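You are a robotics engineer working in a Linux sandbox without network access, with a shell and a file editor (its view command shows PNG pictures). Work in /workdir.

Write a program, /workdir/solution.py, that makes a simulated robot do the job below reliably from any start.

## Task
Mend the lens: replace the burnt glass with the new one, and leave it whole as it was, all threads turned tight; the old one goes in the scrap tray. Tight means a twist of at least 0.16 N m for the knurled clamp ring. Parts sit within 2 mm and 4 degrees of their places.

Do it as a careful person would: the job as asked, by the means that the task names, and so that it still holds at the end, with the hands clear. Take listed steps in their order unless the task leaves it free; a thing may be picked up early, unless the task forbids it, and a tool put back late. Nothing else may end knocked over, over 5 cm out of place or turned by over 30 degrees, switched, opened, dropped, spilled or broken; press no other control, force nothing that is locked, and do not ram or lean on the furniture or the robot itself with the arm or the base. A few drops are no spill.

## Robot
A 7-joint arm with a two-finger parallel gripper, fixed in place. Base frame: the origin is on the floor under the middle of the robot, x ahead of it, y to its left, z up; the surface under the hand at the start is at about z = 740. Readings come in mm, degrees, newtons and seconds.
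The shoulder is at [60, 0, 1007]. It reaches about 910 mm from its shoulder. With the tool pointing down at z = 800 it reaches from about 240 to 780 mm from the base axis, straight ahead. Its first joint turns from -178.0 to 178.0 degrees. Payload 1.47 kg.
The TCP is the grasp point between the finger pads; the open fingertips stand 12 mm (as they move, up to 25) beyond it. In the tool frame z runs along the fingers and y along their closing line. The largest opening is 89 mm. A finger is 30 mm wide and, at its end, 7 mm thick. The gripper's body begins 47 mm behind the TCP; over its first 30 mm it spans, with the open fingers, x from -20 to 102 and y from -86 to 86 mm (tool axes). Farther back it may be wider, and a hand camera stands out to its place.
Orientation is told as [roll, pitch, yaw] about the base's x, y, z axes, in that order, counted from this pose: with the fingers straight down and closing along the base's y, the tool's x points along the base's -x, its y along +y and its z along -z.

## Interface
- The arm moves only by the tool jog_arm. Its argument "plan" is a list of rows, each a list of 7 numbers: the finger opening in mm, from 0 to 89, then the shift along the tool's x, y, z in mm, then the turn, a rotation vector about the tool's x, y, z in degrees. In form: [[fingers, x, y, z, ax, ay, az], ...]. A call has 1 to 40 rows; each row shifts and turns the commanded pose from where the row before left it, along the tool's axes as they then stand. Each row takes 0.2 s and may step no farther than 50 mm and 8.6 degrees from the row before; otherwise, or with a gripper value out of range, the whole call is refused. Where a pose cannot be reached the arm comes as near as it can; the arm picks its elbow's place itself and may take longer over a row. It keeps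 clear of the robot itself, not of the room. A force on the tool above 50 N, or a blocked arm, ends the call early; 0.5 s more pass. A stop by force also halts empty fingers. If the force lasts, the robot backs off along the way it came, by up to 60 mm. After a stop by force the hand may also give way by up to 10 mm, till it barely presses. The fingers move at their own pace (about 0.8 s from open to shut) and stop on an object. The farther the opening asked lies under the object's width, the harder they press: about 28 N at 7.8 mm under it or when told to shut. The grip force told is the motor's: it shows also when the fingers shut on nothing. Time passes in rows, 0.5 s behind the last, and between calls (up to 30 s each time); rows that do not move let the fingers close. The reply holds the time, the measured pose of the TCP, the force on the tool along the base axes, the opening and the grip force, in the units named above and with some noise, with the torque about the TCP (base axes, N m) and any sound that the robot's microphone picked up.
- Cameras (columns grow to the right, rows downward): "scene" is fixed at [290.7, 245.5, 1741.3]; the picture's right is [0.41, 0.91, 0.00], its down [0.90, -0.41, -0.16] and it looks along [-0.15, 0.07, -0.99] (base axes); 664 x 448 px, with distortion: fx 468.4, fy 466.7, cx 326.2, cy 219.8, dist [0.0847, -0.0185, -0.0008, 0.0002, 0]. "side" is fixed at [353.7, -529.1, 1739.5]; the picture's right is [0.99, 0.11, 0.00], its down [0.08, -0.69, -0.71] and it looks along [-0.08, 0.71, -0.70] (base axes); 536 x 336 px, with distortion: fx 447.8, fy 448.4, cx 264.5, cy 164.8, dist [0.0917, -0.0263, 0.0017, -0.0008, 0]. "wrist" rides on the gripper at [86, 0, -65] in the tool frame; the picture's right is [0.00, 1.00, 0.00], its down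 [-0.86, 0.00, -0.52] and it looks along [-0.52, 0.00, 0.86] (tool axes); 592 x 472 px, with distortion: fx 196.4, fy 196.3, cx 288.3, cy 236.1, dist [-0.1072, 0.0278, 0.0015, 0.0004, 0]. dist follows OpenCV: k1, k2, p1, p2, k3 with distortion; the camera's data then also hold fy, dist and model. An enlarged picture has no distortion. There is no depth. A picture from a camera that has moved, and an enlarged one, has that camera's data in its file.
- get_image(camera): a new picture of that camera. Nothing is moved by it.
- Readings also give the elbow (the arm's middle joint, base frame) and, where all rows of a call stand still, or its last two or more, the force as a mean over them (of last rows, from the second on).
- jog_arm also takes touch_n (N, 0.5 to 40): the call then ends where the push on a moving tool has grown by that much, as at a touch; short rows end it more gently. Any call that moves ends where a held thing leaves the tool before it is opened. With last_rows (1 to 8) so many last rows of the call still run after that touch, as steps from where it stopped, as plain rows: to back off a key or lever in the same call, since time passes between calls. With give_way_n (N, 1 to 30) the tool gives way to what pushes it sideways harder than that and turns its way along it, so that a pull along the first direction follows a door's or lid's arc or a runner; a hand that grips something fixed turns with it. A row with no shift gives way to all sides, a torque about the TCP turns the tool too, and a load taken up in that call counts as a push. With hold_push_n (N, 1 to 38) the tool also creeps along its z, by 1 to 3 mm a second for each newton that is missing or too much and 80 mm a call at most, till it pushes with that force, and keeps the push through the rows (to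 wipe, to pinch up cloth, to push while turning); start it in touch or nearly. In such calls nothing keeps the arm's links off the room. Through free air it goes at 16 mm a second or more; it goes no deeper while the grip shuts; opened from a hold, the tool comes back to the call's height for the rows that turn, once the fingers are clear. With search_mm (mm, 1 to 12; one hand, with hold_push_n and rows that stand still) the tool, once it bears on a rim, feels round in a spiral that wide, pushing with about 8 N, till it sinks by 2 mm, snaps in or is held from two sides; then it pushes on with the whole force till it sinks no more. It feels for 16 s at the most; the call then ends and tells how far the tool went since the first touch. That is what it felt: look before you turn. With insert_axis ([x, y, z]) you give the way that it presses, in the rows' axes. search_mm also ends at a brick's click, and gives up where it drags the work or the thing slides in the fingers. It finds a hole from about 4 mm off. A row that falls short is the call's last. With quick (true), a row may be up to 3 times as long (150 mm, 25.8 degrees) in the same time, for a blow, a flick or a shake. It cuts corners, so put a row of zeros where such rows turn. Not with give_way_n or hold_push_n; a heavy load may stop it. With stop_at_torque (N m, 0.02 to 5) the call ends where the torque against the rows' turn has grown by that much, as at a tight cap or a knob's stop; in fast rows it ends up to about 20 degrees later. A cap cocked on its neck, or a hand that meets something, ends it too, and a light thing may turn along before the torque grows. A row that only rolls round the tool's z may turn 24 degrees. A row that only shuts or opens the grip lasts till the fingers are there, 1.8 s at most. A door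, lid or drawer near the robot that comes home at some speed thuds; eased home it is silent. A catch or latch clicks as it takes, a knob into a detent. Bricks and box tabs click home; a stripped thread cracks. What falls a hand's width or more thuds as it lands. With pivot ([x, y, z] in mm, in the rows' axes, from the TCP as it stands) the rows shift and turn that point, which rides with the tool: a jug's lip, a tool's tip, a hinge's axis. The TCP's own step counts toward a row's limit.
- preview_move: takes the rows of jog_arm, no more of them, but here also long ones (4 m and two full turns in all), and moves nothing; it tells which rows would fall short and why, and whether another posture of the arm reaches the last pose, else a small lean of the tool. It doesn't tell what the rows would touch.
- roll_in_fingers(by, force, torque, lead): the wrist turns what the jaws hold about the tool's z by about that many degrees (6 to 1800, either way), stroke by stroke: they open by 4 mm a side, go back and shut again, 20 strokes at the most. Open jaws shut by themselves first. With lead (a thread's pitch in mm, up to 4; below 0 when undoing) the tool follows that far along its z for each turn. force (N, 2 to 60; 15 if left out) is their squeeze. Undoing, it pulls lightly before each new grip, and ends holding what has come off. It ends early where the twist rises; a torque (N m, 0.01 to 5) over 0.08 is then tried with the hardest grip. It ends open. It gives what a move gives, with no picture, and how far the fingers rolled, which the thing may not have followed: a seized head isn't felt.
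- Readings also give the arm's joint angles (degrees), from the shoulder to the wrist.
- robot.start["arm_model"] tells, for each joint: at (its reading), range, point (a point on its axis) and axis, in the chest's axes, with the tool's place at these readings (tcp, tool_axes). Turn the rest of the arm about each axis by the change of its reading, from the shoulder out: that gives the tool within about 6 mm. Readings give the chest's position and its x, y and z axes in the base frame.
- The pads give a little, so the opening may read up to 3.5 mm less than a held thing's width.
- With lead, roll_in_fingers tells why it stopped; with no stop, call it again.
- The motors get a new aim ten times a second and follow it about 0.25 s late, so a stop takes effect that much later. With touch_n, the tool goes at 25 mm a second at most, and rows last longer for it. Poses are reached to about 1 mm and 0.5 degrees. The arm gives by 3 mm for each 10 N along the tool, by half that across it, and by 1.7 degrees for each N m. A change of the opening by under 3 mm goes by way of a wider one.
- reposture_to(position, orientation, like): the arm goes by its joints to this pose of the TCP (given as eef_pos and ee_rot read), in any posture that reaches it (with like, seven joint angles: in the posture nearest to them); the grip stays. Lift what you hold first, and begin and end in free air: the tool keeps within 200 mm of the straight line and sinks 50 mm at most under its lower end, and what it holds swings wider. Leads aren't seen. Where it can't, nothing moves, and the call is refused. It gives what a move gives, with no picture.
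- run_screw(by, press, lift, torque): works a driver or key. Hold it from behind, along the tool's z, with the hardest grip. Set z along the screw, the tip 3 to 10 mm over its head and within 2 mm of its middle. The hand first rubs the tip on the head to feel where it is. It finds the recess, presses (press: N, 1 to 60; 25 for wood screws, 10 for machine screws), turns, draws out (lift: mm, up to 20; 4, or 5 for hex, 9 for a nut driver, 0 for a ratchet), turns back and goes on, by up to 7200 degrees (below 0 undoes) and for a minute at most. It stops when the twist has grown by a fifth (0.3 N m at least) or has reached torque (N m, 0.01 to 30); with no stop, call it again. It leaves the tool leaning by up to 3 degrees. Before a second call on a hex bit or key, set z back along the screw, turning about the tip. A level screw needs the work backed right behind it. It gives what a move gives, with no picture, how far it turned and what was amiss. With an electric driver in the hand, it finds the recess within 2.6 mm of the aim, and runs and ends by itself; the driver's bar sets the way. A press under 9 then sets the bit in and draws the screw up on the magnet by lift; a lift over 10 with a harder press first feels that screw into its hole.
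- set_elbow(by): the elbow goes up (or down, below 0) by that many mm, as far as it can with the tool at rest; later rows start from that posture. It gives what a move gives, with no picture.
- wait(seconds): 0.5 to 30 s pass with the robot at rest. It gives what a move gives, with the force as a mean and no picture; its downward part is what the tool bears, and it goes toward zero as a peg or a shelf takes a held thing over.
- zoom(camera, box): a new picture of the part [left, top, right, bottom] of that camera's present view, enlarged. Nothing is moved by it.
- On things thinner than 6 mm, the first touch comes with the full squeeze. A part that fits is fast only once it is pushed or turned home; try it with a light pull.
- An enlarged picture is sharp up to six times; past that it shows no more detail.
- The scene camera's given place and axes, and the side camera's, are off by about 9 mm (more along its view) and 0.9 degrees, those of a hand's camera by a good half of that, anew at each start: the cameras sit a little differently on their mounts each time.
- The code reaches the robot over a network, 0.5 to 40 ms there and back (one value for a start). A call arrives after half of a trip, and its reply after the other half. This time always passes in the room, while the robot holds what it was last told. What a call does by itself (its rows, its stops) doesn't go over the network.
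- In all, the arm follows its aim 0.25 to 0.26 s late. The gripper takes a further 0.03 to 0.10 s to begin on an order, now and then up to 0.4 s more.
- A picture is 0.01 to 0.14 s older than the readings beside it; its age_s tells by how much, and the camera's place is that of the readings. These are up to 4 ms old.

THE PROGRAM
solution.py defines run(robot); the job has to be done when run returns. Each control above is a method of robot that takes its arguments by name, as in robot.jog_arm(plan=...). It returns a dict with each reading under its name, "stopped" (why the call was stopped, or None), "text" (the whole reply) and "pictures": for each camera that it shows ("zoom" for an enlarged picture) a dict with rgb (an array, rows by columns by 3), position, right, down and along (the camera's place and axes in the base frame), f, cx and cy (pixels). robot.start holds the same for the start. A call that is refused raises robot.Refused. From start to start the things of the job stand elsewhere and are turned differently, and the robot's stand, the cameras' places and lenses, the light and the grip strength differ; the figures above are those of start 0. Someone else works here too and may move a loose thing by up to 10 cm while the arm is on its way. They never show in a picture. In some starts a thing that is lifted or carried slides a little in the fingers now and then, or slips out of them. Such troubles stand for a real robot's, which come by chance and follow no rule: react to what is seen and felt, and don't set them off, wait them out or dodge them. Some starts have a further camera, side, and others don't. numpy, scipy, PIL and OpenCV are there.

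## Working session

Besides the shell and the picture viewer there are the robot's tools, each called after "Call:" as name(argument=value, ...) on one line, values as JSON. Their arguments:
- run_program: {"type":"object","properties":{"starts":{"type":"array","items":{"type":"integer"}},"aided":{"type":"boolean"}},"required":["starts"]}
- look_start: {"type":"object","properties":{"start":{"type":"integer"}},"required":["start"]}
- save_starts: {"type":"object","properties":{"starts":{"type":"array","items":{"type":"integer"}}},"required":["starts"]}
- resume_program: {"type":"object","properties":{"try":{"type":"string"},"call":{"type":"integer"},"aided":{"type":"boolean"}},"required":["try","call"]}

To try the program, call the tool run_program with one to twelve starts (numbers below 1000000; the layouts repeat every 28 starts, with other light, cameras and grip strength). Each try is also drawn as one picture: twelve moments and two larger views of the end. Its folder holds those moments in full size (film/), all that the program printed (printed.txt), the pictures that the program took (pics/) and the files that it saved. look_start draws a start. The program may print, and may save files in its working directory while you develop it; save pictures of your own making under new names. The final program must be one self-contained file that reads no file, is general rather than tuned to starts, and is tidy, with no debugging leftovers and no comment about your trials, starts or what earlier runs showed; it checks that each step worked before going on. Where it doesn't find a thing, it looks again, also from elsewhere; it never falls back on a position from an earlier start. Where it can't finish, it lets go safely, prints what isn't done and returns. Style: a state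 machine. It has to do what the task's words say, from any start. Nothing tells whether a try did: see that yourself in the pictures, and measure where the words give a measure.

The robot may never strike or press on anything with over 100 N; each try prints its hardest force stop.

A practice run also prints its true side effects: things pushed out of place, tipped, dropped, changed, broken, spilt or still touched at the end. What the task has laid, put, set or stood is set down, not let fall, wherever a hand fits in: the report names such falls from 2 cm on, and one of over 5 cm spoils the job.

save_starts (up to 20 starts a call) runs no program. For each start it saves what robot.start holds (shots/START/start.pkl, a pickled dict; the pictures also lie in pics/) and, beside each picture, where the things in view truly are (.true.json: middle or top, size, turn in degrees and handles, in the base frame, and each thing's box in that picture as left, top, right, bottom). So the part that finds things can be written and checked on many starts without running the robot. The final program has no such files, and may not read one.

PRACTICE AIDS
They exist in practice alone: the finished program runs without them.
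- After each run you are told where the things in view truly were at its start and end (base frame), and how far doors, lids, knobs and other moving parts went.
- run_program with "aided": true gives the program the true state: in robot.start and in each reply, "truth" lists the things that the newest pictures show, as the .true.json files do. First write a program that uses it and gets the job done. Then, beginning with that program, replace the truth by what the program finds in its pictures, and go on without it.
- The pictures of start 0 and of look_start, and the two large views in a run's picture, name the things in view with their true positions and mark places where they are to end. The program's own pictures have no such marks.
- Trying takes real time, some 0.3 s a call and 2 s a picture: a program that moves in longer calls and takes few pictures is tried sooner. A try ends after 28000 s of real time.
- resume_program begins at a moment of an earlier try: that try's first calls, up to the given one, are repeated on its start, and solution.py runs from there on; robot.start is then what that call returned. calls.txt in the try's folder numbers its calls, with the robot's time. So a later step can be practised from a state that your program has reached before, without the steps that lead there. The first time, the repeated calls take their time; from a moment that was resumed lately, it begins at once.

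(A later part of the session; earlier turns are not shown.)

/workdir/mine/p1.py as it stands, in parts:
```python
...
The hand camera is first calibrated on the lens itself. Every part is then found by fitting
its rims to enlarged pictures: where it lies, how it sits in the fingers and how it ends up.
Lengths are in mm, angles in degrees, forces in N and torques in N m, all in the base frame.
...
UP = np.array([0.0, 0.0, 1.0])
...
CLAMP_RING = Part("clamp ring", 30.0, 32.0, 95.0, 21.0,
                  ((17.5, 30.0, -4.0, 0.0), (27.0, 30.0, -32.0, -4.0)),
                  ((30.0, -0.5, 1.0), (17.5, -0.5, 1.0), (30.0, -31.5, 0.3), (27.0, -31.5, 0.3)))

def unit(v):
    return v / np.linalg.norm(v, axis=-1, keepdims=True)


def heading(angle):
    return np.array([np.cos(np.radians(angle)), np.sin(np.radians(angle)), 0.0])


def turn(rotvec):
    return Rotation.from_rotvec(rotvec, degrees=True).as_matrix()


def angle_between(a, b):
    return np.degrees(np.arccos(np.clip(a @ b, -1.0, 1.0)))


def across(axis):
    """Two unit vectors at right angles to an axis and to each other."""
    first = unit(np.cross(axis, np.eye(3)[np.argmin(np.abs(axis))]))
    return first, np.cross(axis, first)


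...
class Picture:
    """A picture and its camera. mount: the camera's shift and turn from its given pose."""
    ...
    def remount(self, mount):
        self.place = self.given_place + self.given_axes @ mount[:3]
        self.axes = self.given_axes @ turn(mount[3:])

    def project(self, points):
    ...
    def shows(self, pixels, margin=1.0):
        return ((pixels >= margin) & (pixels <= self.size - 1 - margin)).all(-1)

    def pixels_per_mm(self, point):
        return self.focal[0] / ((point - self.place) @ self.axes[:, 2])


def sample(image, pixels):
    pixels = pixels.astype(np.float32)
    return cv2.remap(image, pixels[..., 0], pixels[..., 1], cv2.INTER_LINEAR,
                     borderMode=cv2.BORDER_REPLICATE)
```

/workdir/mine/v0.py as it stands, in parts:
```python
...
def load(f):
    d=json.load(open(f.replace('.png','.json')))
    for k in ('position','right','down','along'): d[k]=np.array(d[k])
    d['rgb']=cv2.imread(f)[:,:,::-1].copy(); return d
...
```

View /workdir/mine/a.png

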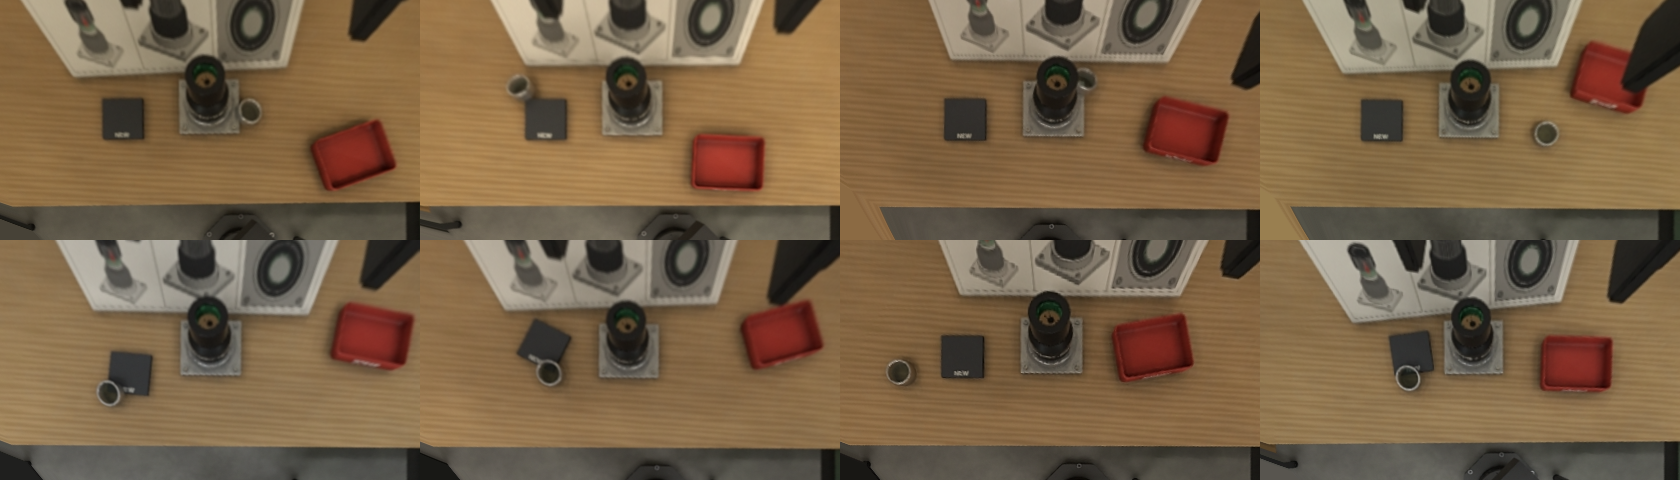

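```bash
cd /workdir; cat > mine/p2.py <<'EOF'


# ---------------------------------------------------------------------------- colours from above

def log_colours(rgb):
    """Redness, yellowness and brightness, as logarithms, so that a colour cast only shifts them."""
    logs = np.log(rgb + 4.0)
    return np.stack([logs[..., 0] - logs[..., 1], logs[..., 1] - logs[..., 2], logs[..., 1]], -1)


def bench_colour(picture):
    """The colour of the wooden bench in a wide picture."""
    colours = log_colours(picture.rgb[::3, ::3]).reshape(-1, 3)
    red, yellow, bright = colours.T
    warm = colours[(red > 0.08) & (red < 0.5) & (yellow > 0.22) & (yellow < 0.8) & (bright > 3.8)]
    if len(warm) < 50:
        return np.array([0.25, 0.42, 4.75])
    return np.median(warm[warm[:, 1] >= np.percentile(warm[:, 1], 40)], axis=0)


class TopView:
    """A picture redrawn as seen from straight above on a level plane, sorted by colour."""

    def __init__(self, picture, middle, half, z, step=2.0, wood=None, hidden=None):
        self.step, self.z = step, z
        ticks = np.arange(-half, half + step / 2, step)
        x, y = np.meshgrid(middle[0] + ticks, middle[1] + ticks)
        self.points = np.stack([x, y, np.full_like(x, z)], -1)
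        pixels = picture.project(self.points)
        self.seen = picture.shows(pixels) & ((self.points - picture.place) @ picture.axes[:, 2] > 20)
        if hidden is not None:
            self.seen &= sample(hidden, pixels) == 0
        wood = bench_colour(picture) if wood is None else wood
        red, yellow, self.bright = np.moveaxis(log_colours(sample(picture.rgb, pixels)) - wood, -1, 0)
        self.greyness = np.clip(-(0.2 * red + 0.32 * yellow) / 0.142, 0, 1) * (np.abs(red + 0.1) < 0.3)
        self.wood = self.seen & (np.abs(red) < 0.1) & (np.abs(yellow) < 0.15)
        self.grey = self.seen & (self.greyness > 0.55)
        self.red = self.seen & (red > 0.45)
        self.green = self.seen & (red < -0.6)
        self.greenish = self.seen & (red < -0.4)
        self.dark = self.seen & (self.bright < -0.45) & (red < 0.3)

    def ring_mean(self, values, inner, outer):
        """At every place, the mean of the values between two radii round it."""
        reach = int(np.ceil(outer / self.step))
        radius = np.hypot(*np.mgrid[-reach:reach + 1, -reach:reach + 1]) * self.step
        kernel = ((radius >= inner) & (radius <= outer)).astype(np.float32)
        return cv2.filter2D(values.astype(np.float32), -1, kernel / kernel.sum(),
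                            borderType=cv2.BORDER_CONSTANT)

    def peaks(self, score, least, count=4, apart=25.0):
        """The places of the best scores, as (score, point), the best first."""
        score, found = score.copy(), []
        while len(found) < count and score.max() >= least:
            index = np.unravel_index(score.argmax(), score.shape)
            found.append((float(score[index]), self.points[index]))
            score[np.linalg.norm(self.points - self.points[index], axis=-1) < apart] = -np.inf
        return found

    def best_rectangle(self, inside, outside, size, allowed=None, border=10.0):
        """The rectangle of that size which best has `inside` within and `outside` round it.

        Gives its score (2 at best), middle and the heading of its first side.
        """
        half = np.array(size) / 2
        reach = int((np.linalg.norm(half) + border) / self.step) + 1
        dy, dx = np.mgrid[-reach:reach + 1, -reach:reach + 1] * self.step
        best = (-np.inf, None, None)
        for angle in np.arange(0, 90 if size[0] == size[1] else 180, 3.0):
            cos, sin, _ = heading(angle)
            beyond = np.maximum(np.abs(dx * cos + dy * sin) - half[0], np.abs(dy * cos - dx * sin) - half[1])
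            score = 0
            for values, zone in ((inside, beyond <= 0), (outside, (beyond > 0) & (beyond <= border))):
                score = score + cv2.filter2D(values.astype(np.float32), -1, (zone / zone.sum()).astype(np.float32),
                                             borderType=cv2.BORDER_CONSTANT)
            if allowed is not None:
                score[~allowed] = -np.inf
            index = np.unravel_index(score.argmax(), score.shape)
            if score[index] > best[0]:
                best = (float(score[index]), self.points[index], angle)
        return best


def spot_lens(picture, bench):
    """Places that look like the lens's top: a black ring round green and the amber of burnt glass."""
    z = bench + CLAMP_RING.seat
    along = picture.axes[:, 2]
    if along[2] > -0.2:
        return []
    view = TopView(picture, picture.place + along * (z - picture.place[2]) / along[2], 600, z, step=1.5)
    amber = view.seen & (view.greyness < 0.45) & ~view.greenish & ~view.red & (view.bright > -0.7)
    score = (view.ring_mean(view.dark, 20, 28) ** 2
             * np.minimum(view.ring_mean(amber, 0, 15) / 0.25, 1)
             * np.minimum(0.3 + view.ring_mean(view.greenish, 0, 19) / 0.15, 1))
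    return view.peaks(score, 0.3)


# ---------------------------------------------------------------------------- fitting rims

@dataclass
class Pose:
    """Where a part is: the middle of its top face and its axis, with how well pictures bear it out."""
    centre: np.ndarray
    axis: np.ndarray
    support: float = 0.0

    @property
    def tilt(self):
        return angle_between(self.axis, UP)


def outline(part, pose, eye, count=60):
    """The part's edges that an eye sees: offsets from its centre, tangents and weights."""
    frame = np.stack([*across(pose.axis), pose.axis], 1)
    eye = (eye - pose.centre) @ frame
    theta = np.linspace(0, 2 * np.pi, count, endpoint=False)
    cos, sin, zero = np.cos(theta), np.sin(theta), np.zeros(count)
    points = [np.stack([r * cos, r * sin, zero + z], 1) for r, z, _ in part.rims]
    tangents = [np.stack([-sin, cos, zero], 1)] * len(part.rims)
    weights = [zero + weight for _, _, weight in part.rims]
    off_axis = np.hypot(eye[0], eye[1])
    for _, outer, low, high in part.walls:
        if off_axis > 2 * outer:
            z = np.arange(low + 1.5, high - 1, 2.5)
            for side in (-1, 1):
                angle = np.arctan2(eye[1], eye[0]) + side * np.arccos(outer / off_axis)
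                points.append(np.stack([0 * z + outer * np.cos(angle), 0 * z + outer * np.sin(angle), z], 1))
                tangents.append(np.tile(UP, (len(z), 1)))
                weights.append(0 * z + 0.3)
    points, tangents, weights = map(np.concatenate, (points, tangents, weights))
    rays = points[:, None] + unit(eye - points)[:, None] * np.arange(1.5, 66, 1.5)[:, None]
    radius, z = np.hypot(rays[..., 0], rays[..., 1]), rays[..., 2]
    free = np.ones(len(points), bool)
    for inner, outer, low, high in part.walls:
        free &= ~((radius > inner + 0.3) & (radius < outer - 0.3) & (z > low + 0.2) & (z < high - 0.4)).any(1)
    return points[free] @ frame.T, tangents[free] @ frame.T, weights[free]


def image_normals(picture, points, tangents):
    pixels = picture.project(points)
    along = picture.project(points + 0.1 * tangents) - pixels
    return pixels, unit(along + 1e-9)[:, ::-1] * [1, -1]


def contrast_image(picture, scale, blur):
    """The picture with its dark tones lifted, so that edges count alike in light and shade."""
    image = np.sqrt(picture.rgb + 4.0) * 16
    if scale < 1:
        image = cv2.resize(image, None, fx=scale, fy=scale, interpolation=cv2.INTER_AREA)
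    return cv2.GaussianBlur(image, (0, 0), blur)


def slide_match(picture, part, guesses, reach):
    """Slides each guessed pose over its level plane to where its outline best meets edges."""
    scale = min(1.0, 1.4 / picture.pixels_per_mm(guesses[0].centre))
    image = contrast_image(picture, scale, 0.8)
    gx, gy = (cv2.Sobel(image, -1, *order, ksize=3) / 8 for order in ((1, 0), (0, 1)))
    strength = np.array([np.linalg.norm(gx * np.cos(a) + gy * np.sin(a), axis=2)
                         for a in np.arange(8) * np.pi / 8])
    strength = np.maximum(strength - 0.6 * np.roll(strength, 4, axis=0), 0)
    strength = strength / (strength + 8.0)
    span = int(reach * scale * picture.pixels_per_mm(guesses[0].centre)) + 1
    pad = 2 * span + 1
    strength = np.pad(strength, ((0, 0), (pad, pad), (pad, pad)))
    results = []
    for guess in guesses:
        offsets, tangents, weights = outline(part, guess, picture.place, 48)
        pixels, normals = image_normals(picture, guess.centre + offsets, tangents)
        corners = np.round((pixels + 0.5) * scale - 0.5).astype(int) + pad - span
        corners = np.clip(corners, 0, np.array(strength.shape[:0:-1]) - pad)
        channels = np.round(np.arctan2(normals[:, 1], normals[:, 0]) * 8 / np.pi).astype(int) % 8
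        total = np.zeros((pad, pad), np.float32)
        for (x, y), channel, weight in zip(corners, channels, weights):
            total += weight * strength[channel, y:y + pad, x:x + pad]
        row, column = np.unravel_index(total.argmax(), total.shape)
        pixel = picture.project(guess.centre) + (np.array([column, row]) - span) / scale
        ray = picture.axes @ np.append((pixel - picture.middle) / picture.focal, 1)
        centre = picture.place + ray * (guess.centre[2] - picture.place[2]) / ray[2]
        results.append(Pose(centre, guess.axis, total.max() / weights.sum()))
    return sorted(results, key=lambda pose: -pose.support)


class Edges:
    """The edges of a picture nearest to a part's outline, within `reach` mm of it."""

    def __init__(self, picture, image, part, pose, reach):
        offsets, tangents, weights = outline(part, pose, picture.place)
        pixels, normals = image_normals(picture, pose.centre + offsets, tangents)
        self.picture, self.offsets, self.normals = picture, offsets, normals
        self.scale = picture.pixels_per_mm(pose.centre)
        steps = np.arange(-1, 1.001, 0.5 / max(reach * self.scale, 1.5))
        shifts = (np.arange(len(steps) + 4) - (len(steps) + 3) / 2) * 0.5
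        colours = sample(image, pixels[:, None] + shifts[:, None] * normals[:, None])
        slope = np.linalg.norm(colours[:, 2:] - colours[:, :-2], axis=2)
        shifts, rows = shifts[1:-1], np.arange(len(pixels))
        crest = (slope[:, 1:-1] >= slope[:, :-2]) & (slope[:, 1:-1] >= slope[:, 2:])
        k = (slope[:, 1:-1] * crest * (1 - 0.4 * (shifts[1:-1] / shifts[-1]) ** 2)).argmax(1) + 1
        before, peak, after = slope[rows, k - 1], slope[rows, k], slope[rows, k + 1]
        shift = shifts[k] + np.clip(0.25 * (before - after) / np.minimum(before - 2 * peak + after, -1e-6), -0.5, 0.5)
        self.pixels = pixels + shift[:, None] * normals
        clear = np.clip((peak - 2.0) / 8.0, 0, 1) * crest[rows, k - 1] * picture.shows(pixels, 3)
        self.weights = weights * clear
        self.support = (self.weights * (np.abs(shift) < max(0.35 * self.scale, 0.8))).sum() / weights.sum()

    def misses(self, centre, rotation=np.eye(3)):
        """How far, in mm, the outline at that pose lies from the edges."""
        gap = self.picture.project(centre + self.offsets @ rotation.T) - self.pixels
        return (gap * self.normals).sum(1) / self.scale * self.weights


def refine(pictures, part, pose, level=False, reaches=(1.5, 1.0, 0.7, 0.5)):
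    """The pose, near the given one, whose outline lies on the edges of the pictures."""
    images = [contrast_image(picture, 1, 0.9) for picture in pictures]
    for reach in reaches:
        edges = [Edges(picture, image, part, pose, reach) for picture, image in zip(pictures, images)]
        hinges = np.array(across(pose.axis)) * (not level)

        def misses(x):
            rotation = turn(x[3:] @ hinges)
            return np.concatenate([e.misses(pose.centre + x[:3], rotation) for e in edges] + [0.02 * x])

        x = least_squares(misses, np.zeros(5), loss="cauchy", f_scale=0.25 * reach, max_nfev=12).x
        pose = Pose(pose.centre + x[:3], turn(x[3:] @ hinges) @ pose.axis)
    pose.support = min(Edges(picture, image, part, pose, 0.6).support for picture, image in zip(pictures, images))
    return pose


def fit_part(picture, part, guesses, reach, level=False, tries=3):
    """The best pose of a part in an enlarged picture, from guesses that are up to `reach` mm off."""
    matches = slide_match(picture, part, guesses, reach)[:tries]
    matches = [slide_match(picture, part, [match], 3)[0] for match in matches]
    return max((refine([picture], part, match, level) for match in matches), key=lambda pose: pose.support)


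def solve_mount(pictures, poses, top=None):
    """The hand camera's error on its mount, and the lens's top, from views of the clamp ring.

    poses: the ring as fitted in each picture alone. top: the height of the ring, if it was felt.
    """
    images = [contrast_image(picture, 1, 0.9) for picture in pictures]
    x = np.concatenate([np.zeros(6), np.mean([pose.centre for pose in poses], axis=0)])
    for reach in (0.7, 1.0, 0.7):
        edges = [Edges(picture, image, CLAMP_RING, pose, reach)
                 for picture, image, pose in zip(pictures, images, poses)]

        def misses(x):
            for picture in pictures:
                picture.remount(x[:6])
            felt = [] if top is None else [10 * (x[8] - top)]
            return np.concatenate([e.misses(x[6:]) for e in edges] + [x[:3] / 10, x[3:6] / 0.8, felt])

        x = least_squares(misses, x).x
        x = least_squares(misses, x, loss="soft_l1", f_scale=0.15).x
        misses(x)
        poses = [Pose(x[6:], UP)] * len(pictures)
    support = np.mean([Edges(picture, image, CLAMP_RING, poses[0], 0.6).support
                       for picture, image in zip(pictures, images)])
    return x[:6], Pose(x[6:], UP, support)
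EOF
cat mine/p1.py mine/p2.py > mine/vis.py
cat > /tmp/t.py <<'EOF'
import sys,pickle,glob,json,time; sys.path.insert(0,'mine')
from vis import *
np.set_printoptions(suppress=True,precision=2,linewidth=200)
for f in sorted(glob.glob('shots/*/start.pkl')):
    st=pickle.load(open(f,'rb')); L=None
    for g in glob.glob(f.replace('start.pkl','pics/*.true.json')):
        for t in json.load(open(g))['things']:
            if t['name'].startswith('knur'): L=np.array(t['centre'][:2]+[835])
    s=f.split('/')[1]
    for c in ('scene','side'):
        pk=spot_lens(Picture(st['pictures'][c]),740)
        s+=f' | {c}: '+' '.join(f'{a:.2f}@{np.linalg.norm(p-L):.0f}' for a,p in pk)
    print(s)
for f in sorted(glob.glob('runs/009*/data.pkl')):
    d=pickle.load(open(f,'rb')); L=d['L']
    pk=spot_lens(Picture(d['log'][0]['pic']),740); print(f[5:16],' '.join(f'{a:.2f}@{np.linalg.norm(p-L):.0f}' for a,p in pk),end=' ')
    t0=time.time()
    pics=[Picture(e['pic']) for e in d['log'] if e['tag']=='cal']
    poses=[fit_part(p,CLAMP_RING,[Pose(L+UP*dz,UP) for dz in (-12,-6,0,6,12)],20,level=True,tries=2) for p in pics]
    m,P=solve_mount(pics,poses,d['touch'][2]-23.8)
    print(np.array([p.support for p in poses]),m,P.centre-L,round(P.support,2),round(time.time()-t0,1))
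    d['mount']=m; pickle.dump(d,open(f,'wb'))
EOF
python3 /tmp/t.py
```

```text
0 | scene: 1.00@7 | side: 1.00@13
1 | scene: 1.00@7 0.64@32 0.46@29 | side: 1.00@24
10 | scene: 1.00@13 0.34@21 | side: 1.00@7 0.36@30
11 | scene: 1.00@29 0.47@50 0.35@40 | side: 1.00@11
12 | scene: 1.00@6 | side: 1.00@21 0.39@15 0.32@45
13 | scene: 0.52@631 0.41@23 | side: 1.00@12
2 | scene: 1.00@17 0.39@20 | side: 1.00@2
28 | scene: 1.00@1 | side: 0.62@13
29 | scene: 1.00@14 | side: 0.72@15 0.30@599
3 | scene: 1.00@8 | side: 1.00@5 0.36@339
30 | scene: 1.00@24 0.30@31 | side: 0.83@14 0.39@27 0.30@599 0.30@625
31 | scene: 1.00@7 | side: 1.00@9 0.31@26
32 | scene: 1.00@17 0.49@119 0.33@13 0.30@446 | side: 1.00@11
33 | scene: 0.78@8 0.41@634 | side: 0.47@26
34 | scene: 1.00@10 | side: 0.61@15
35 | scene: 1.00@6 0.33@26 | side: 1.00@11
36 | scene: 1.00@23 | side: 1.00@15 0.35@24
37 | scene: 1.00@17 | side: 1.00@10
38 | scene: 1.00@8 | side: 1.00@15 0.36@38
39 | scene: 1.00@17 | side: 0.61@24
4 | scene: 1.00@7 | side: 1.00@17
40 | scene: 1.00@3 | side: 0.35@23 0.32@354
41 | scene: 1.00@8 0.59@33 0.39@28 | side: 1.00@25
5 | scene: 1.00@14 | side: 1.00@14 0.63@31 0.32@45
56 | scene: 1.00@9 | side: 0.47@28
57 | scene: 1.00@12 0.35@38 | side: 0.98@9
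6 | scene: 1.00@15 | side: 1.00@18 0.44@11
61 | scene: 1.00@7 0.33@29 | side: 1.00@17 0.57@35 0.33@684
63 | scene: 1.00@16 | side: 0.33@29
64 | scene: 1.00@22 | side: 1.00@10 0.37@21
67 | scene: 1.00@18 | side: 1.00@8 0.34@25
7 | scene: 1.00@5 | side: 1.00@21
8 | scene: 1.00@10 0.37@31 | side: 1.00@8 0.34@30
9 | scene: 0.96@9 | side: 0.93@13
009_start28 1.00@7 [0.61 0.68 0.63 0.52 0.61] [-2.28 -4.98 -1.62 -0.13 -0.12 -0.05] [ 0.6   1.01 -0.  ] 0.65 0.8
009_start29 1.00@10 [0.62 0.66 0.61 0.57 0.62] [ 3.05 -3.55  0.9  -0.43 -0.03 -0.02] [0.84 0.72 0.2 ] 0.65 0.8
009_start33 1.00@8 [0.64 0.65 0.59 0.64 0.6 ] [ 6.06 -3.22  7.64 -0.11  0.03  0.07] [-0.47  1.   -0.2 ] 0.67 0.8
009_start34 1.00@11 [0.61 0.64 0.63 0.59 0.62] [ 1.91  0.88  2.95 -0.61 -0.65 -0.04] [-0.87  0.5   0.  ] 0.64 0.8
009_start35 1.00@9 [0.63 0.63 0.6  0.61 0.61] [-0.5  -4.46  3.77 -0.59 -0.11 -0.  ] [ 1.03 -0.01 -0.3 ] 0.65 0.7
009_start37 1.00@13 [0.63 0.58 0.59 0.57 0.63] [-0.78 -0.18  0.19 -0.63 -0.64 -0.15] [ 0.64 -0.84  0.1 ] 0.64 0.8
009_start40 1.00@5 0.37@26 [0.63 0.68 0.68 0.62 0.62] [ 2.19 -7.33  9.01 -0.23  0.14  0.04] [-0.42  1.16  0.  ] 0.66 0.8
009_start41 1.00@8 [0.66 0.58 0.65 0.6  0.63] [ 3.8   0.84 -8.03  0.09 -0.   -0.76] [ 1.16  0.16 -0.  ] 0.61 0.8
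```

```bash
cd /workdir; cat > /tmp/t.py <<'EOF'
import sys,pickle,glob,json,time; sys.path.insert(0,'mine')
from vis import *
np.set_printoptions(suppress=True,precision=2,linewidth=200)
for f in sorted(glob.glob('runs/009*/data.pkl')):
    d=pickle.load(open(f,'rb')); L=d['L']
    E=[e for e in d['log'] if e['tag']=='cal']
    pics=[Picture(e['pic']) for e in E]
    if f[14:16]=='28':
        for e,p in zip(E,pics): print(e['R'].T@(p.given_place-e['p']), (e['R'].T@p.given_axes).T.ravel()*100)
    poses=[fit_part(p,CLAMP_RING,[Pose(L+UP*dz,UP) for dz in (-12,-6,0,6,12)],20,level=True,tries=2) for p in pics]
    m,P=solve_mount(pics,poses,d['touch'][2]-23.8)
    each=[refine([p],CLAMP_RING,P,level=True).centre-P.centre for p in pics]
    print(f[5:16],P.centre-L,np.array(each).ravel())
    images=[contrast_image(p,1,0.9) for p in pics]
    edges=[Edges(p,i,CLAMP_RING,P,0.7) for p,i in zip(pics,images)]
    def mis(x):
        for p in pics:
            p.remount(x[:6]); p.axes=turn(x[9:12])@p.axes
        return np.concatenate([e.misses(x[6:9]) for e in edges]+[x[:3]/10,x[3:6]/0.8,[10*(x[8]-P.centre[2])],x[9:12]/2])
    x0=np.concatenate([m,P.centre,np.zeros(3)])
    s=least_squares(mis,x0,loss='soft_l1',f_scale=0.15)
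    print('     ',np.median(np.abs(mis(x0))).round(3),np.median(np.abs(s.fun)).round(3),s.x[:6],s.x[6:9]-L,s.x[9:])
EOF
python3 /tmp/t.py
```

```text
[ 85.09   0.59 -66.01] [ -0.1  100.     0.02 -85.51  -0.08 -51.85 -51.85  -0.07  85.51]
[ 85.2    0.6  -65.45] [ -0.1  100.01   0.08 -85.59  -0.05 -51.71 -51.71  -0.11  85.58]
[ 86.63   1.34 -65.7 ] [ -0.08 100.01   0.03 -85.52  -0.06 -51.84 -51.83  -0.08  85.52]
[ 87.79  -0.35 -65.44] [ -0.05 100.    -0.15 -85.48  -0.12 -51.9  -51.9    0.09  85.48]
[ 87.53  -0.28 -65.61] [ -0.18 100.    -0.16 -85.53  -0.25 -51.81 -51.82   0.04  85.53]
009_start28 [ 0.6   1.01 -0.  ] [ 0.22  0.27 -0.58 -0.09 -0.11  0.09  0.19 -0.13 -0.26  0.15  0.2   0.04 -0.12 -0.1  -0.68]
      0.101 0.1 [-2.43 -5.08 -1.62 -0.16 -0.08 -0.03] [0.53 0.82 0.  ] [-0.06  0.01  0.01]
009_start29 [0.84 0.72 0.2 ] [ 0.27  0.08 -1.04 -0.2   0.01  0.03  0.05 -0.01 -0.04 -0.36 -0.23 -0.04 -0.02 -0.28 -0.75]
      0.103 0.102 [ 3.03 -3.61  0.79 -0.45 -0.05 -0.03] [0.61 0.85 0.2 ] [0.06 0.1  0.03]
009_start33 [-0.47  1.   -0.2 ] [ 0.36  0.24 -1.    0.2  -0.01 -0.27 -0.02  0.17  0.18  0.12 -0.04 -0.07 -0.12  0.02 -0.51]
      0.112 0.112 [ 6.53 -3.25  7.62 -0.13  0.04  0.07] [-0.49  1.06 -0.2 ] [ 0.02  0.   -0.34]
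009_start34 [-0.87  0.5   0.  ] [ 0.42  0.27 -0.9  -0.2  -0.08  0.03 -0.08  0.03  0.08  0.13 -0.13 -0.12 -0.25 -0.09 -0.9 ]
      0.1 0.115 [ 2.05  0.41  2.9  -0.76 -0.6  -0.05] [-1.02  0.43  0.  ] [-0.03  0.05 -0.18]
009_start35 [ 1.03 -0.01 -0.3 ] [ 0.23  0.25 -0.49  0.07 -0.08 -0.08 -0.2   0.25  0.11 -0.31 -0.53 -0.31 -0.58 -0.66 -0.87]
      0.105 0.111 [-0.35 -4.71  3.77 -0.66 -0.07  0.  ] [ 1.   -0.18 -0.3 ] [-0.06 -0.   -0.19]
009_start37 [ 0.64 -0.84  0.1 ] [ 0.19  0.24 -0.73 -0.12 -0.06  0.11 -0.09  0.01  0.04 -0.02 -0.09 -0.27 -0.16 -0.16 -0.62]
      0.099 0.101 [-0.88 -0.4   0.16 -0.71 -0.62 -0.09] [ 0.41 -0.95  0.1 ] [-0.03  0.07  0.03]
009_start40 [-0.42  1.16  0.  ] [ 0.28  0.21 -0.64  0.03  0.02 -0.03 -0.09  0.06 -0.04  0.27  0.21  0.17 -0.44 -0.41 -0.86]
      0.106 0.112 [ 1.92 -7.43  9.01 -0.26  0.17  0.03] [-0.54  1.04  0.  ] [-0.04  0.04  0.1 ]
009_start41 [ 1.16  0.16 -0.  ] [ 0.42  0.43 -0.7  -0.01  0.02 -0.47  0.16 -0.15 -0.1  -0.3  -0.31 -0.24 -0.16 -0.28 -1.17]
      0.114 0.099 [-6.63  0.87 -7.27  0.03 -0.16 -0.37] [ 1.16  0.45 -0.  ] [ 0.1  -0.01  7.  ]
```

```bash
cd /workdir; cat > /tmp/t.py <<'EOF'
import sys,pickle,glob,json,time; sys.path.insert(0,'mine')
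from vis import *
np.set_printoptions(suppress=True,precision=2,linewidth=200)
for f in sorted(glob.glob('runs/009*/data.pkl')):
    d=pickle.load(open(f,'rb')); L=d['L']
    E=[e for e in d['log'] if e['tag'] not in ('survey',)]
    A=np.concatenate([np.hstack([np.eye(3)[:,:2],e['R']]) for e in E]); b=np.concatenate([e['pic']['position']-e['p'] for e in E])
    x=np.linalg.lstsq(A,b,rcond=None)[0]
    print(f[5:16],x,np.std(A@x-b).round(2),np.abs(A@x-b).max().round(2))
EOF
python3 /tmp/t.py
```

```text
009_start28 [  0.64   1.24  86.31  -0.08 -65.62] 0.15 0.38
009_start29 [  0.81   0.67  86.22   0.07 -65.38] 0.14 0.32
009_start33 [ -0.22   1.21  86.33   0.06 -65.4 ] 0.16 0.3
009_start34 [ -0.98   0.34  86.34   0.09 -65.24] 0.13 0.29
009_start35 [  0.93   0.13  86.36   0.05 -65.3 ] 0.14 0.39
009_start37 [  0.51  -0.83  86.32   0.01 -65.29] 0.19 0.64
009_start40 [ -0.4    1.24  86.28   0.03 -65.61] 0.15 0.34
009_start41 [  0.93   0.2   86.28   0.08 -65.24] 0.13 0.35
```

```bash
cd /workdir; cat > mine/devlib.py <<'EOF'
import numpy as np, cv2
def anchored(e):
    d=dict(e['pic']); C=np.array([d['right'],d['down'],d['along']]).T
    M=np.array([[0,1,0],[-0.856,0,-0.517],[-0.517,0,0.856]])
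    d['position']=e['p']+C@(M@np.array([86.3,0,-65.4])); return d
def draw(S,pic,part,pose):
    im=np.clip(pic.rgb[...,::-1],0,255).astype(np.uint8).copy()
    o,t,w=S.outline(part,pose,pic.place)
    for u in pic.project(pose.centre+o): cv2.circle(im,(int(round(u[0]*16)),int(round(u[1]*16))),16,(255,0,255),-1,cv2.LINE_AA,4)
    return im
def grid(ims,cols,out,w=444,h=354):
    ims=[cv2.resize(i,(w,h),interpolation=cv2.INTER_AREA) for i in ims]
    while len(ims)%cols: ims.append(ims[0]*0)
    cv2.imwrite(out,np.vstack([np.hstack(ims[i:i+cols]) for i in range(0,len(ims),cols)]))
def rim_stats(S,items,rims,reach=1.2):
    """items: (picture, pose). Radial edge offsets (mm) per rim and sector (0 = towards the eye)."""
    for r,z in rims:
        rows={}
        for pic,pose in items:
            img=S.contrast_image(pic,1,0.9)
            e=pic.place-pose.centre; e1=S.unit(e-(e@pose.axis)*pose.axis); e2=np.cross(pose.axis,e1)
            th=np.radians(np.arange(0,360,5.)); rad=np.cos(th)[:,None]*e1+np.sin(th)[:,None]*e2
            d=np.arange(-reach,reach+.01,0.05)
            c=S.sample(img,pic.project(pose.centre+z*pose.axis+rad[:,None]*(r+d)[:,None]))
            g=np.linalg.norm(c[:,4:]-c[:,:-4],axis=2); k=g.argmax(1)
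            for t,kk,gg in zip(np.degrees(th),k,g.max(1)): rows.setdefault(int(min(t,360-t)//30.01),[]).append((d[kk+2],gg))
        print((r,z),' '.join(f'{np.median(np.array(v)[:,0]):+.2f}±{np.std(np.array(v)[:,0]):.2f}/{np.median(np.array(v)[:,1]):.0f}' for k,v in sorted(rows.items())))
EOF
cat > /tmp/t.py <<'EOF'
import sys,pickle,glob,json,time; sys.path.insert(0,'mine')
import vis as S
from vis import *
from devlib import *
np.set_printoptions(suppress=True,precision=2,linewidth=200)
near=[];far=[];gl=[];ims=[]
for f in sorted(glob.glob('runs/009*/data.pkl')):
    d=pickle.load(open(f,'rb')); L=d['L']
    pics=[Picture(anchored(e)) for e in d['log'] if e['tag']=='cal']
    poses=[fit_part(p,CLAMP_RING,[Pose(L+UP*dz,UP) for dz in (-12,-6,0,6,12)],20,level=True,tries=2) for p in pics]
    m,P=solve_mount(pics,poses,d['touch'][2]-23.8)
    d['mount']=m; pickle.dump(d,open(f,'wb'))
    near+=[(p,P) for p in pics[1:4]]; far+=[(p,P) for p in pics[::4]]
    T=[t for t in d['log'][0]['truth'] if t['name']=='new glass'][0]; G=np.array(T['centre'])
    gp=[Picture(anchored(e),m) for e in d['log'] if e['tag']=='glass']
    guesses=[Pose(np.array([G[0]+4,G[1]-3,755.]),UP)]+[Pose(np.array([G[0]+4,G[1]-3,760.]),turn(14*heading(a))@UP) for a in range(0,360,45)]
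    t0=time.time(); one=[fit_part(p,NEW_GLASS,guesses,15) for p in gp]; dt=time.time()-t0
    both=refine(gp,NEW_GLASS,one[0]); gl+=[(p,both) for p in gp]
    print(f[5:16],P.centre-L,T['tilt'],*[f'{q.centre-7.5*q.axis-G} {q.tilt:.1f} {q.support:.2f};' for q in one+[both]],round(dt,1))
    ims.append(draw(S,gp[0],NEW_GLASS,one[0]))
grid(ims,4,'mine/a.png')
rim_stats(S,near,[(30,-.5),(17.5,-.5),(30,-31.5)]);rim_stats(S,far,[(30,-.5),(17.5,-.5)]); rim_stats(S,gl,[(23,-.5),(19.5,-.5),(23,-14.5),(19.5,-14.5)])
EOF
python3 /tmp/t.py
```

```text
009_start28 [-0.03 -0.16  0.  ] 15 [-0.41 -0.19 -0.55] 14.1 0.97; [-0.6  -0.13 -0.25] 14.0 0.82; [-0.48 -0.23 -0.44] 14.1 0.81; 0.3
009_start29 [0.06 0.04 0.2 ] 11 [-0.63 -0.35 -1.02] 10.6 0.98; [-0.41  0.46 -0.03] 11.0 0.98; [-0.16 -0.17 -1.66] 10.2 0.41; 0.4
009_start33 [-0.16 -0.11 -0.2 ] 17 [ 0.41 -0.28 -0.92] 16.6 0.75; [ 0.21 -0.35 -0.89] 17.0 0.96; [ 0.22 -0.28 -0.76] 16.8 0.73; 0.4
009_start34 [0.01 0.07 0.  ] 0 [-0.5   0.16  0.24] 0.1 0.91; [-0.24  0.16 -0.23] 0.4 0.94; [-0.28  0.21 -0.14] 0.4 0.92; 0.4
009_start35 [-0.08 -0.1  -0.3 ] 14 [ 0.17 -0.06 -0.81] 15.0 0.97; [ 0.18  0.57 -0.86] 14.5 0.96; [ 0.6   0.18 -1.64] 15.2 0.88; 0.4
009_start37 [0.01 0.04 0.1 ] 12 [ 0.19  0.45 -0.27] 12.8 0.97; [ 0.31  0.31 -0.89] 11.9 0.96; [ 0.26  0.46 -0.53] 12.2 0.96; 0.3
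009_start40 [ 0.03 -0.05  0.  ] 0 [ 0.12 -0.28  0.26] 0.1 0.91; [0.35 0.36 0.44] 0.1 0.94; [ 0.68 -0.12 -0.55] 0.8 0.92; 0.4
009_start41 [ 0.09 -0.1  -0.  ] 14 [-0.65  0.68 -0.38] 14.5 0.98; [-0.28  0.37 -1.03] 13.9 0.96; [-0.59  0.66 -0.41] 14.3 0.94; 0.4
(30, -0.5) -0.40±0.43/9 +0.10±0.40/22 -0.05±0.11/43 -0.15±0.14/36 -0.15±0.17/30 -0.05±0.22/27
(17.5, -0.5) +0.75±0.61/27 +0.25±0.56/27 -0.25±0.75/15 +0.40±0.69/17 +0.45±0.17/17 +0.43±0.20/17
(30, -31.5) +0.50±0.36/25 +0.10±0.28/26 +0.35±0.49/25 +0.15±0.75/1 -0.45±0.74/3 -0.25±0.96/3
(30, -0.5) -0.40±0.50/12 +0.00±0.48/25 -0.15±0.32/51 -0.20±0.13/33 -0.27±0.26/29 -0.30±0.25/29
(17.5, -0.5) +0.60±0.63/33 +0.03±0.56/26 -0.70±0.88/16 +0.90±0.77/17 +0.30±0.67/21 +0.30±0.39/24
(23, -0.5) +0.00±0.31/28 +0.05±0.40/30 +0.10±0.35/34 +0.00±0.24/27 +0.00±0.19/27 +0.05±0.19/25
(19.5, -0.5) +0.00±0.24/39 +0.00±0.23/40 +0.05±0.36/31 +0.00±0.23/30 +0.00±0.15/32 -0.05±0.18/30
(23, -14.5) -0.15±0.35/12 -0.10±0.31/15 +0.10±0.59/24 +0.03±0.79/18 -0.10±0.72/4 +0.00±0.72/3
(19.5, -14.5) +0.08±0.87/1 -0.12±0.78/20 -0.15±0.76/28 +0.30±0.44/12 +0.30±0.26/10 +0.30±0.25/9
```

View /workdir/mine/a.png

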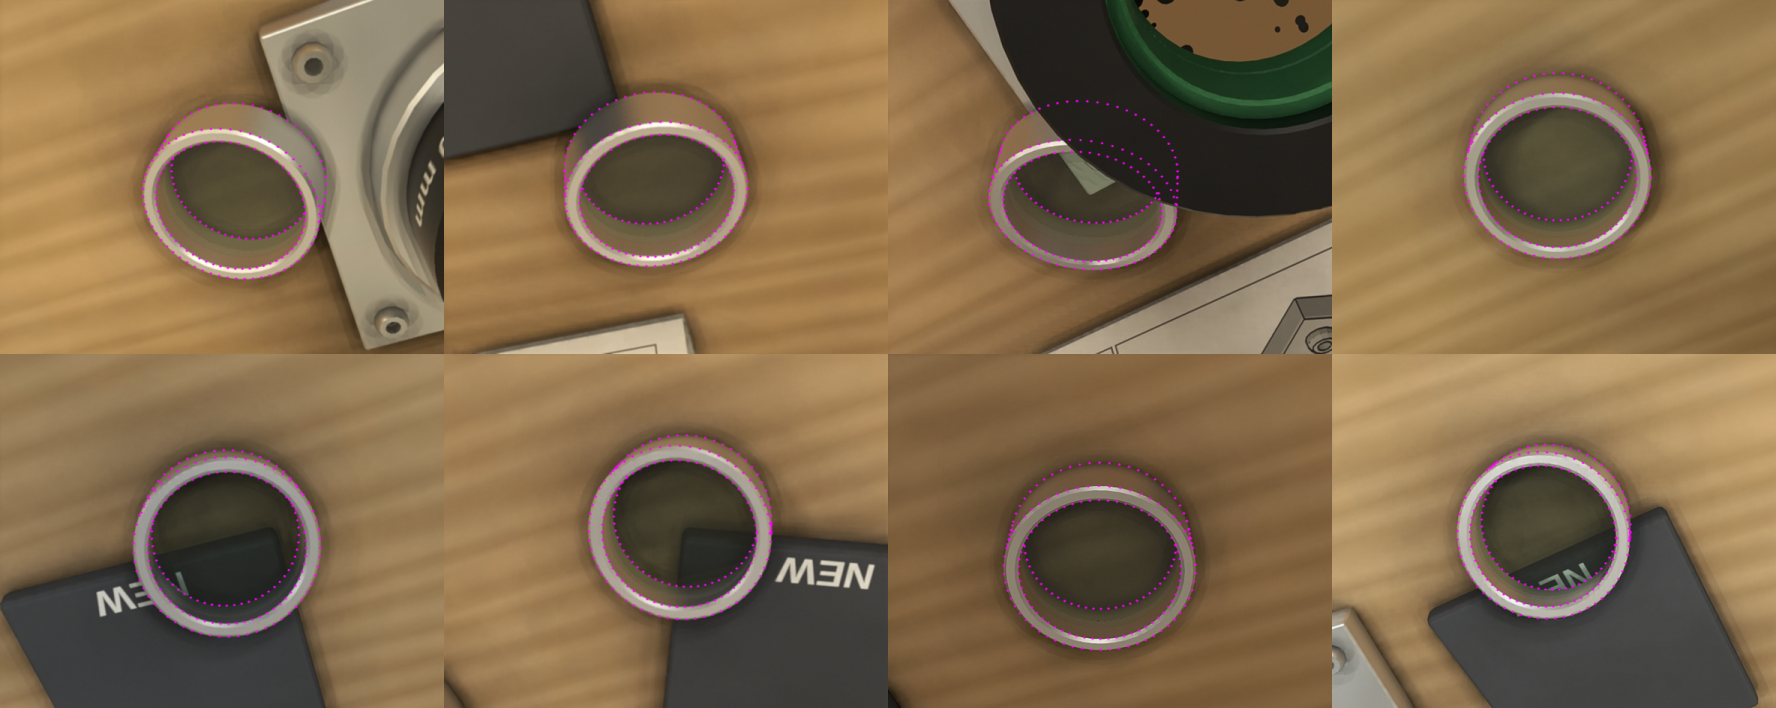

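```bash
cd /workdir; sed -i 's/((30.0, -0.5, 1.0), (17.5, -0.5, 1.0), (30.0, -31.5, 0.3)/((29.9, -0.5, 1.0), (17.9, -0.5, 1.0), (30.2, -31.5, 0.3)/' mine/p1.py; cat mine/p1.py mine/p2.py > mine/vis.py
cat > /tmp/t.py <<'EOF'
import sys,pickle,glob,json,time; sys.path.insert(0,'mine')
import vis as S
from vis import *
from devlib import *
import itertools
d=pickle.load(open('runs/009_start34/data.pkl','rb')); L=d['L']; B=np.array([L[0],L[1],740])
ims=[]
for e in ([e for e in d['log'] if e['tag']=='glasswide'][0],):
    pic=Picture(anchored(e),d['mount']); k=3
    im=cv2.resize(pic.rgb[...,::-1].astype(np.uint8),None,fx=k,fy=k,interpolation=cv2.INTER_CUBIC)
    def line(P,c): cv2.polylines(im,[((pic.project(P)+0.5)*k).astype(np.int32)],False,c,1,cv2.LINE_AA)
    th=np.linspace(0,360,60)
    for r,z in ((46,8),(46,20),(38,20),(38,54),(30,63),(30,95)): line(np.array([B+r*heading(t)+z*UP for t in th]),(255,0,255))
    u,v=heading(45),heading(135)
    line(np.array([B+55*(a*u+b*v)+8*UP for a,b in ((1,1),(1,-1),(-1,-1),(-1,1),(1,1))]),(0,255,255))
    for a,b in ((1,1),(1,-1),(-1,-1),(-1,1)): line(np.array([B+44*(a*u+b*v)+13*UP+5*heading(t) for t in th]),(0,255,255))
    g=e['w']/2;t=12.5
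    for s in (-1,1):
      for (x0,x1,y0,y1,z0,z1) in ((-15,15,g,g+8,t-14,t),(-15,15,g,g+17,t-42,t-14),(-20,20,g,g+36,-47,t-42)):
        C=np.array(list(itertools.product((x0,x1),(s*y0,s*y1),(z0,z1))),float)
        for i,j in itertools.combinations(range(8),2):
            if (C[i]!=C[j]).sum()==1: line(e['p']+np.linspace(C[i],C[j],8)@e['R'].T,(0,255,0))
    cv2.imwrite('mine/a.png',im[100:,:])
EOF
python3 /tmp/t.py
```

```text
(no output)
```

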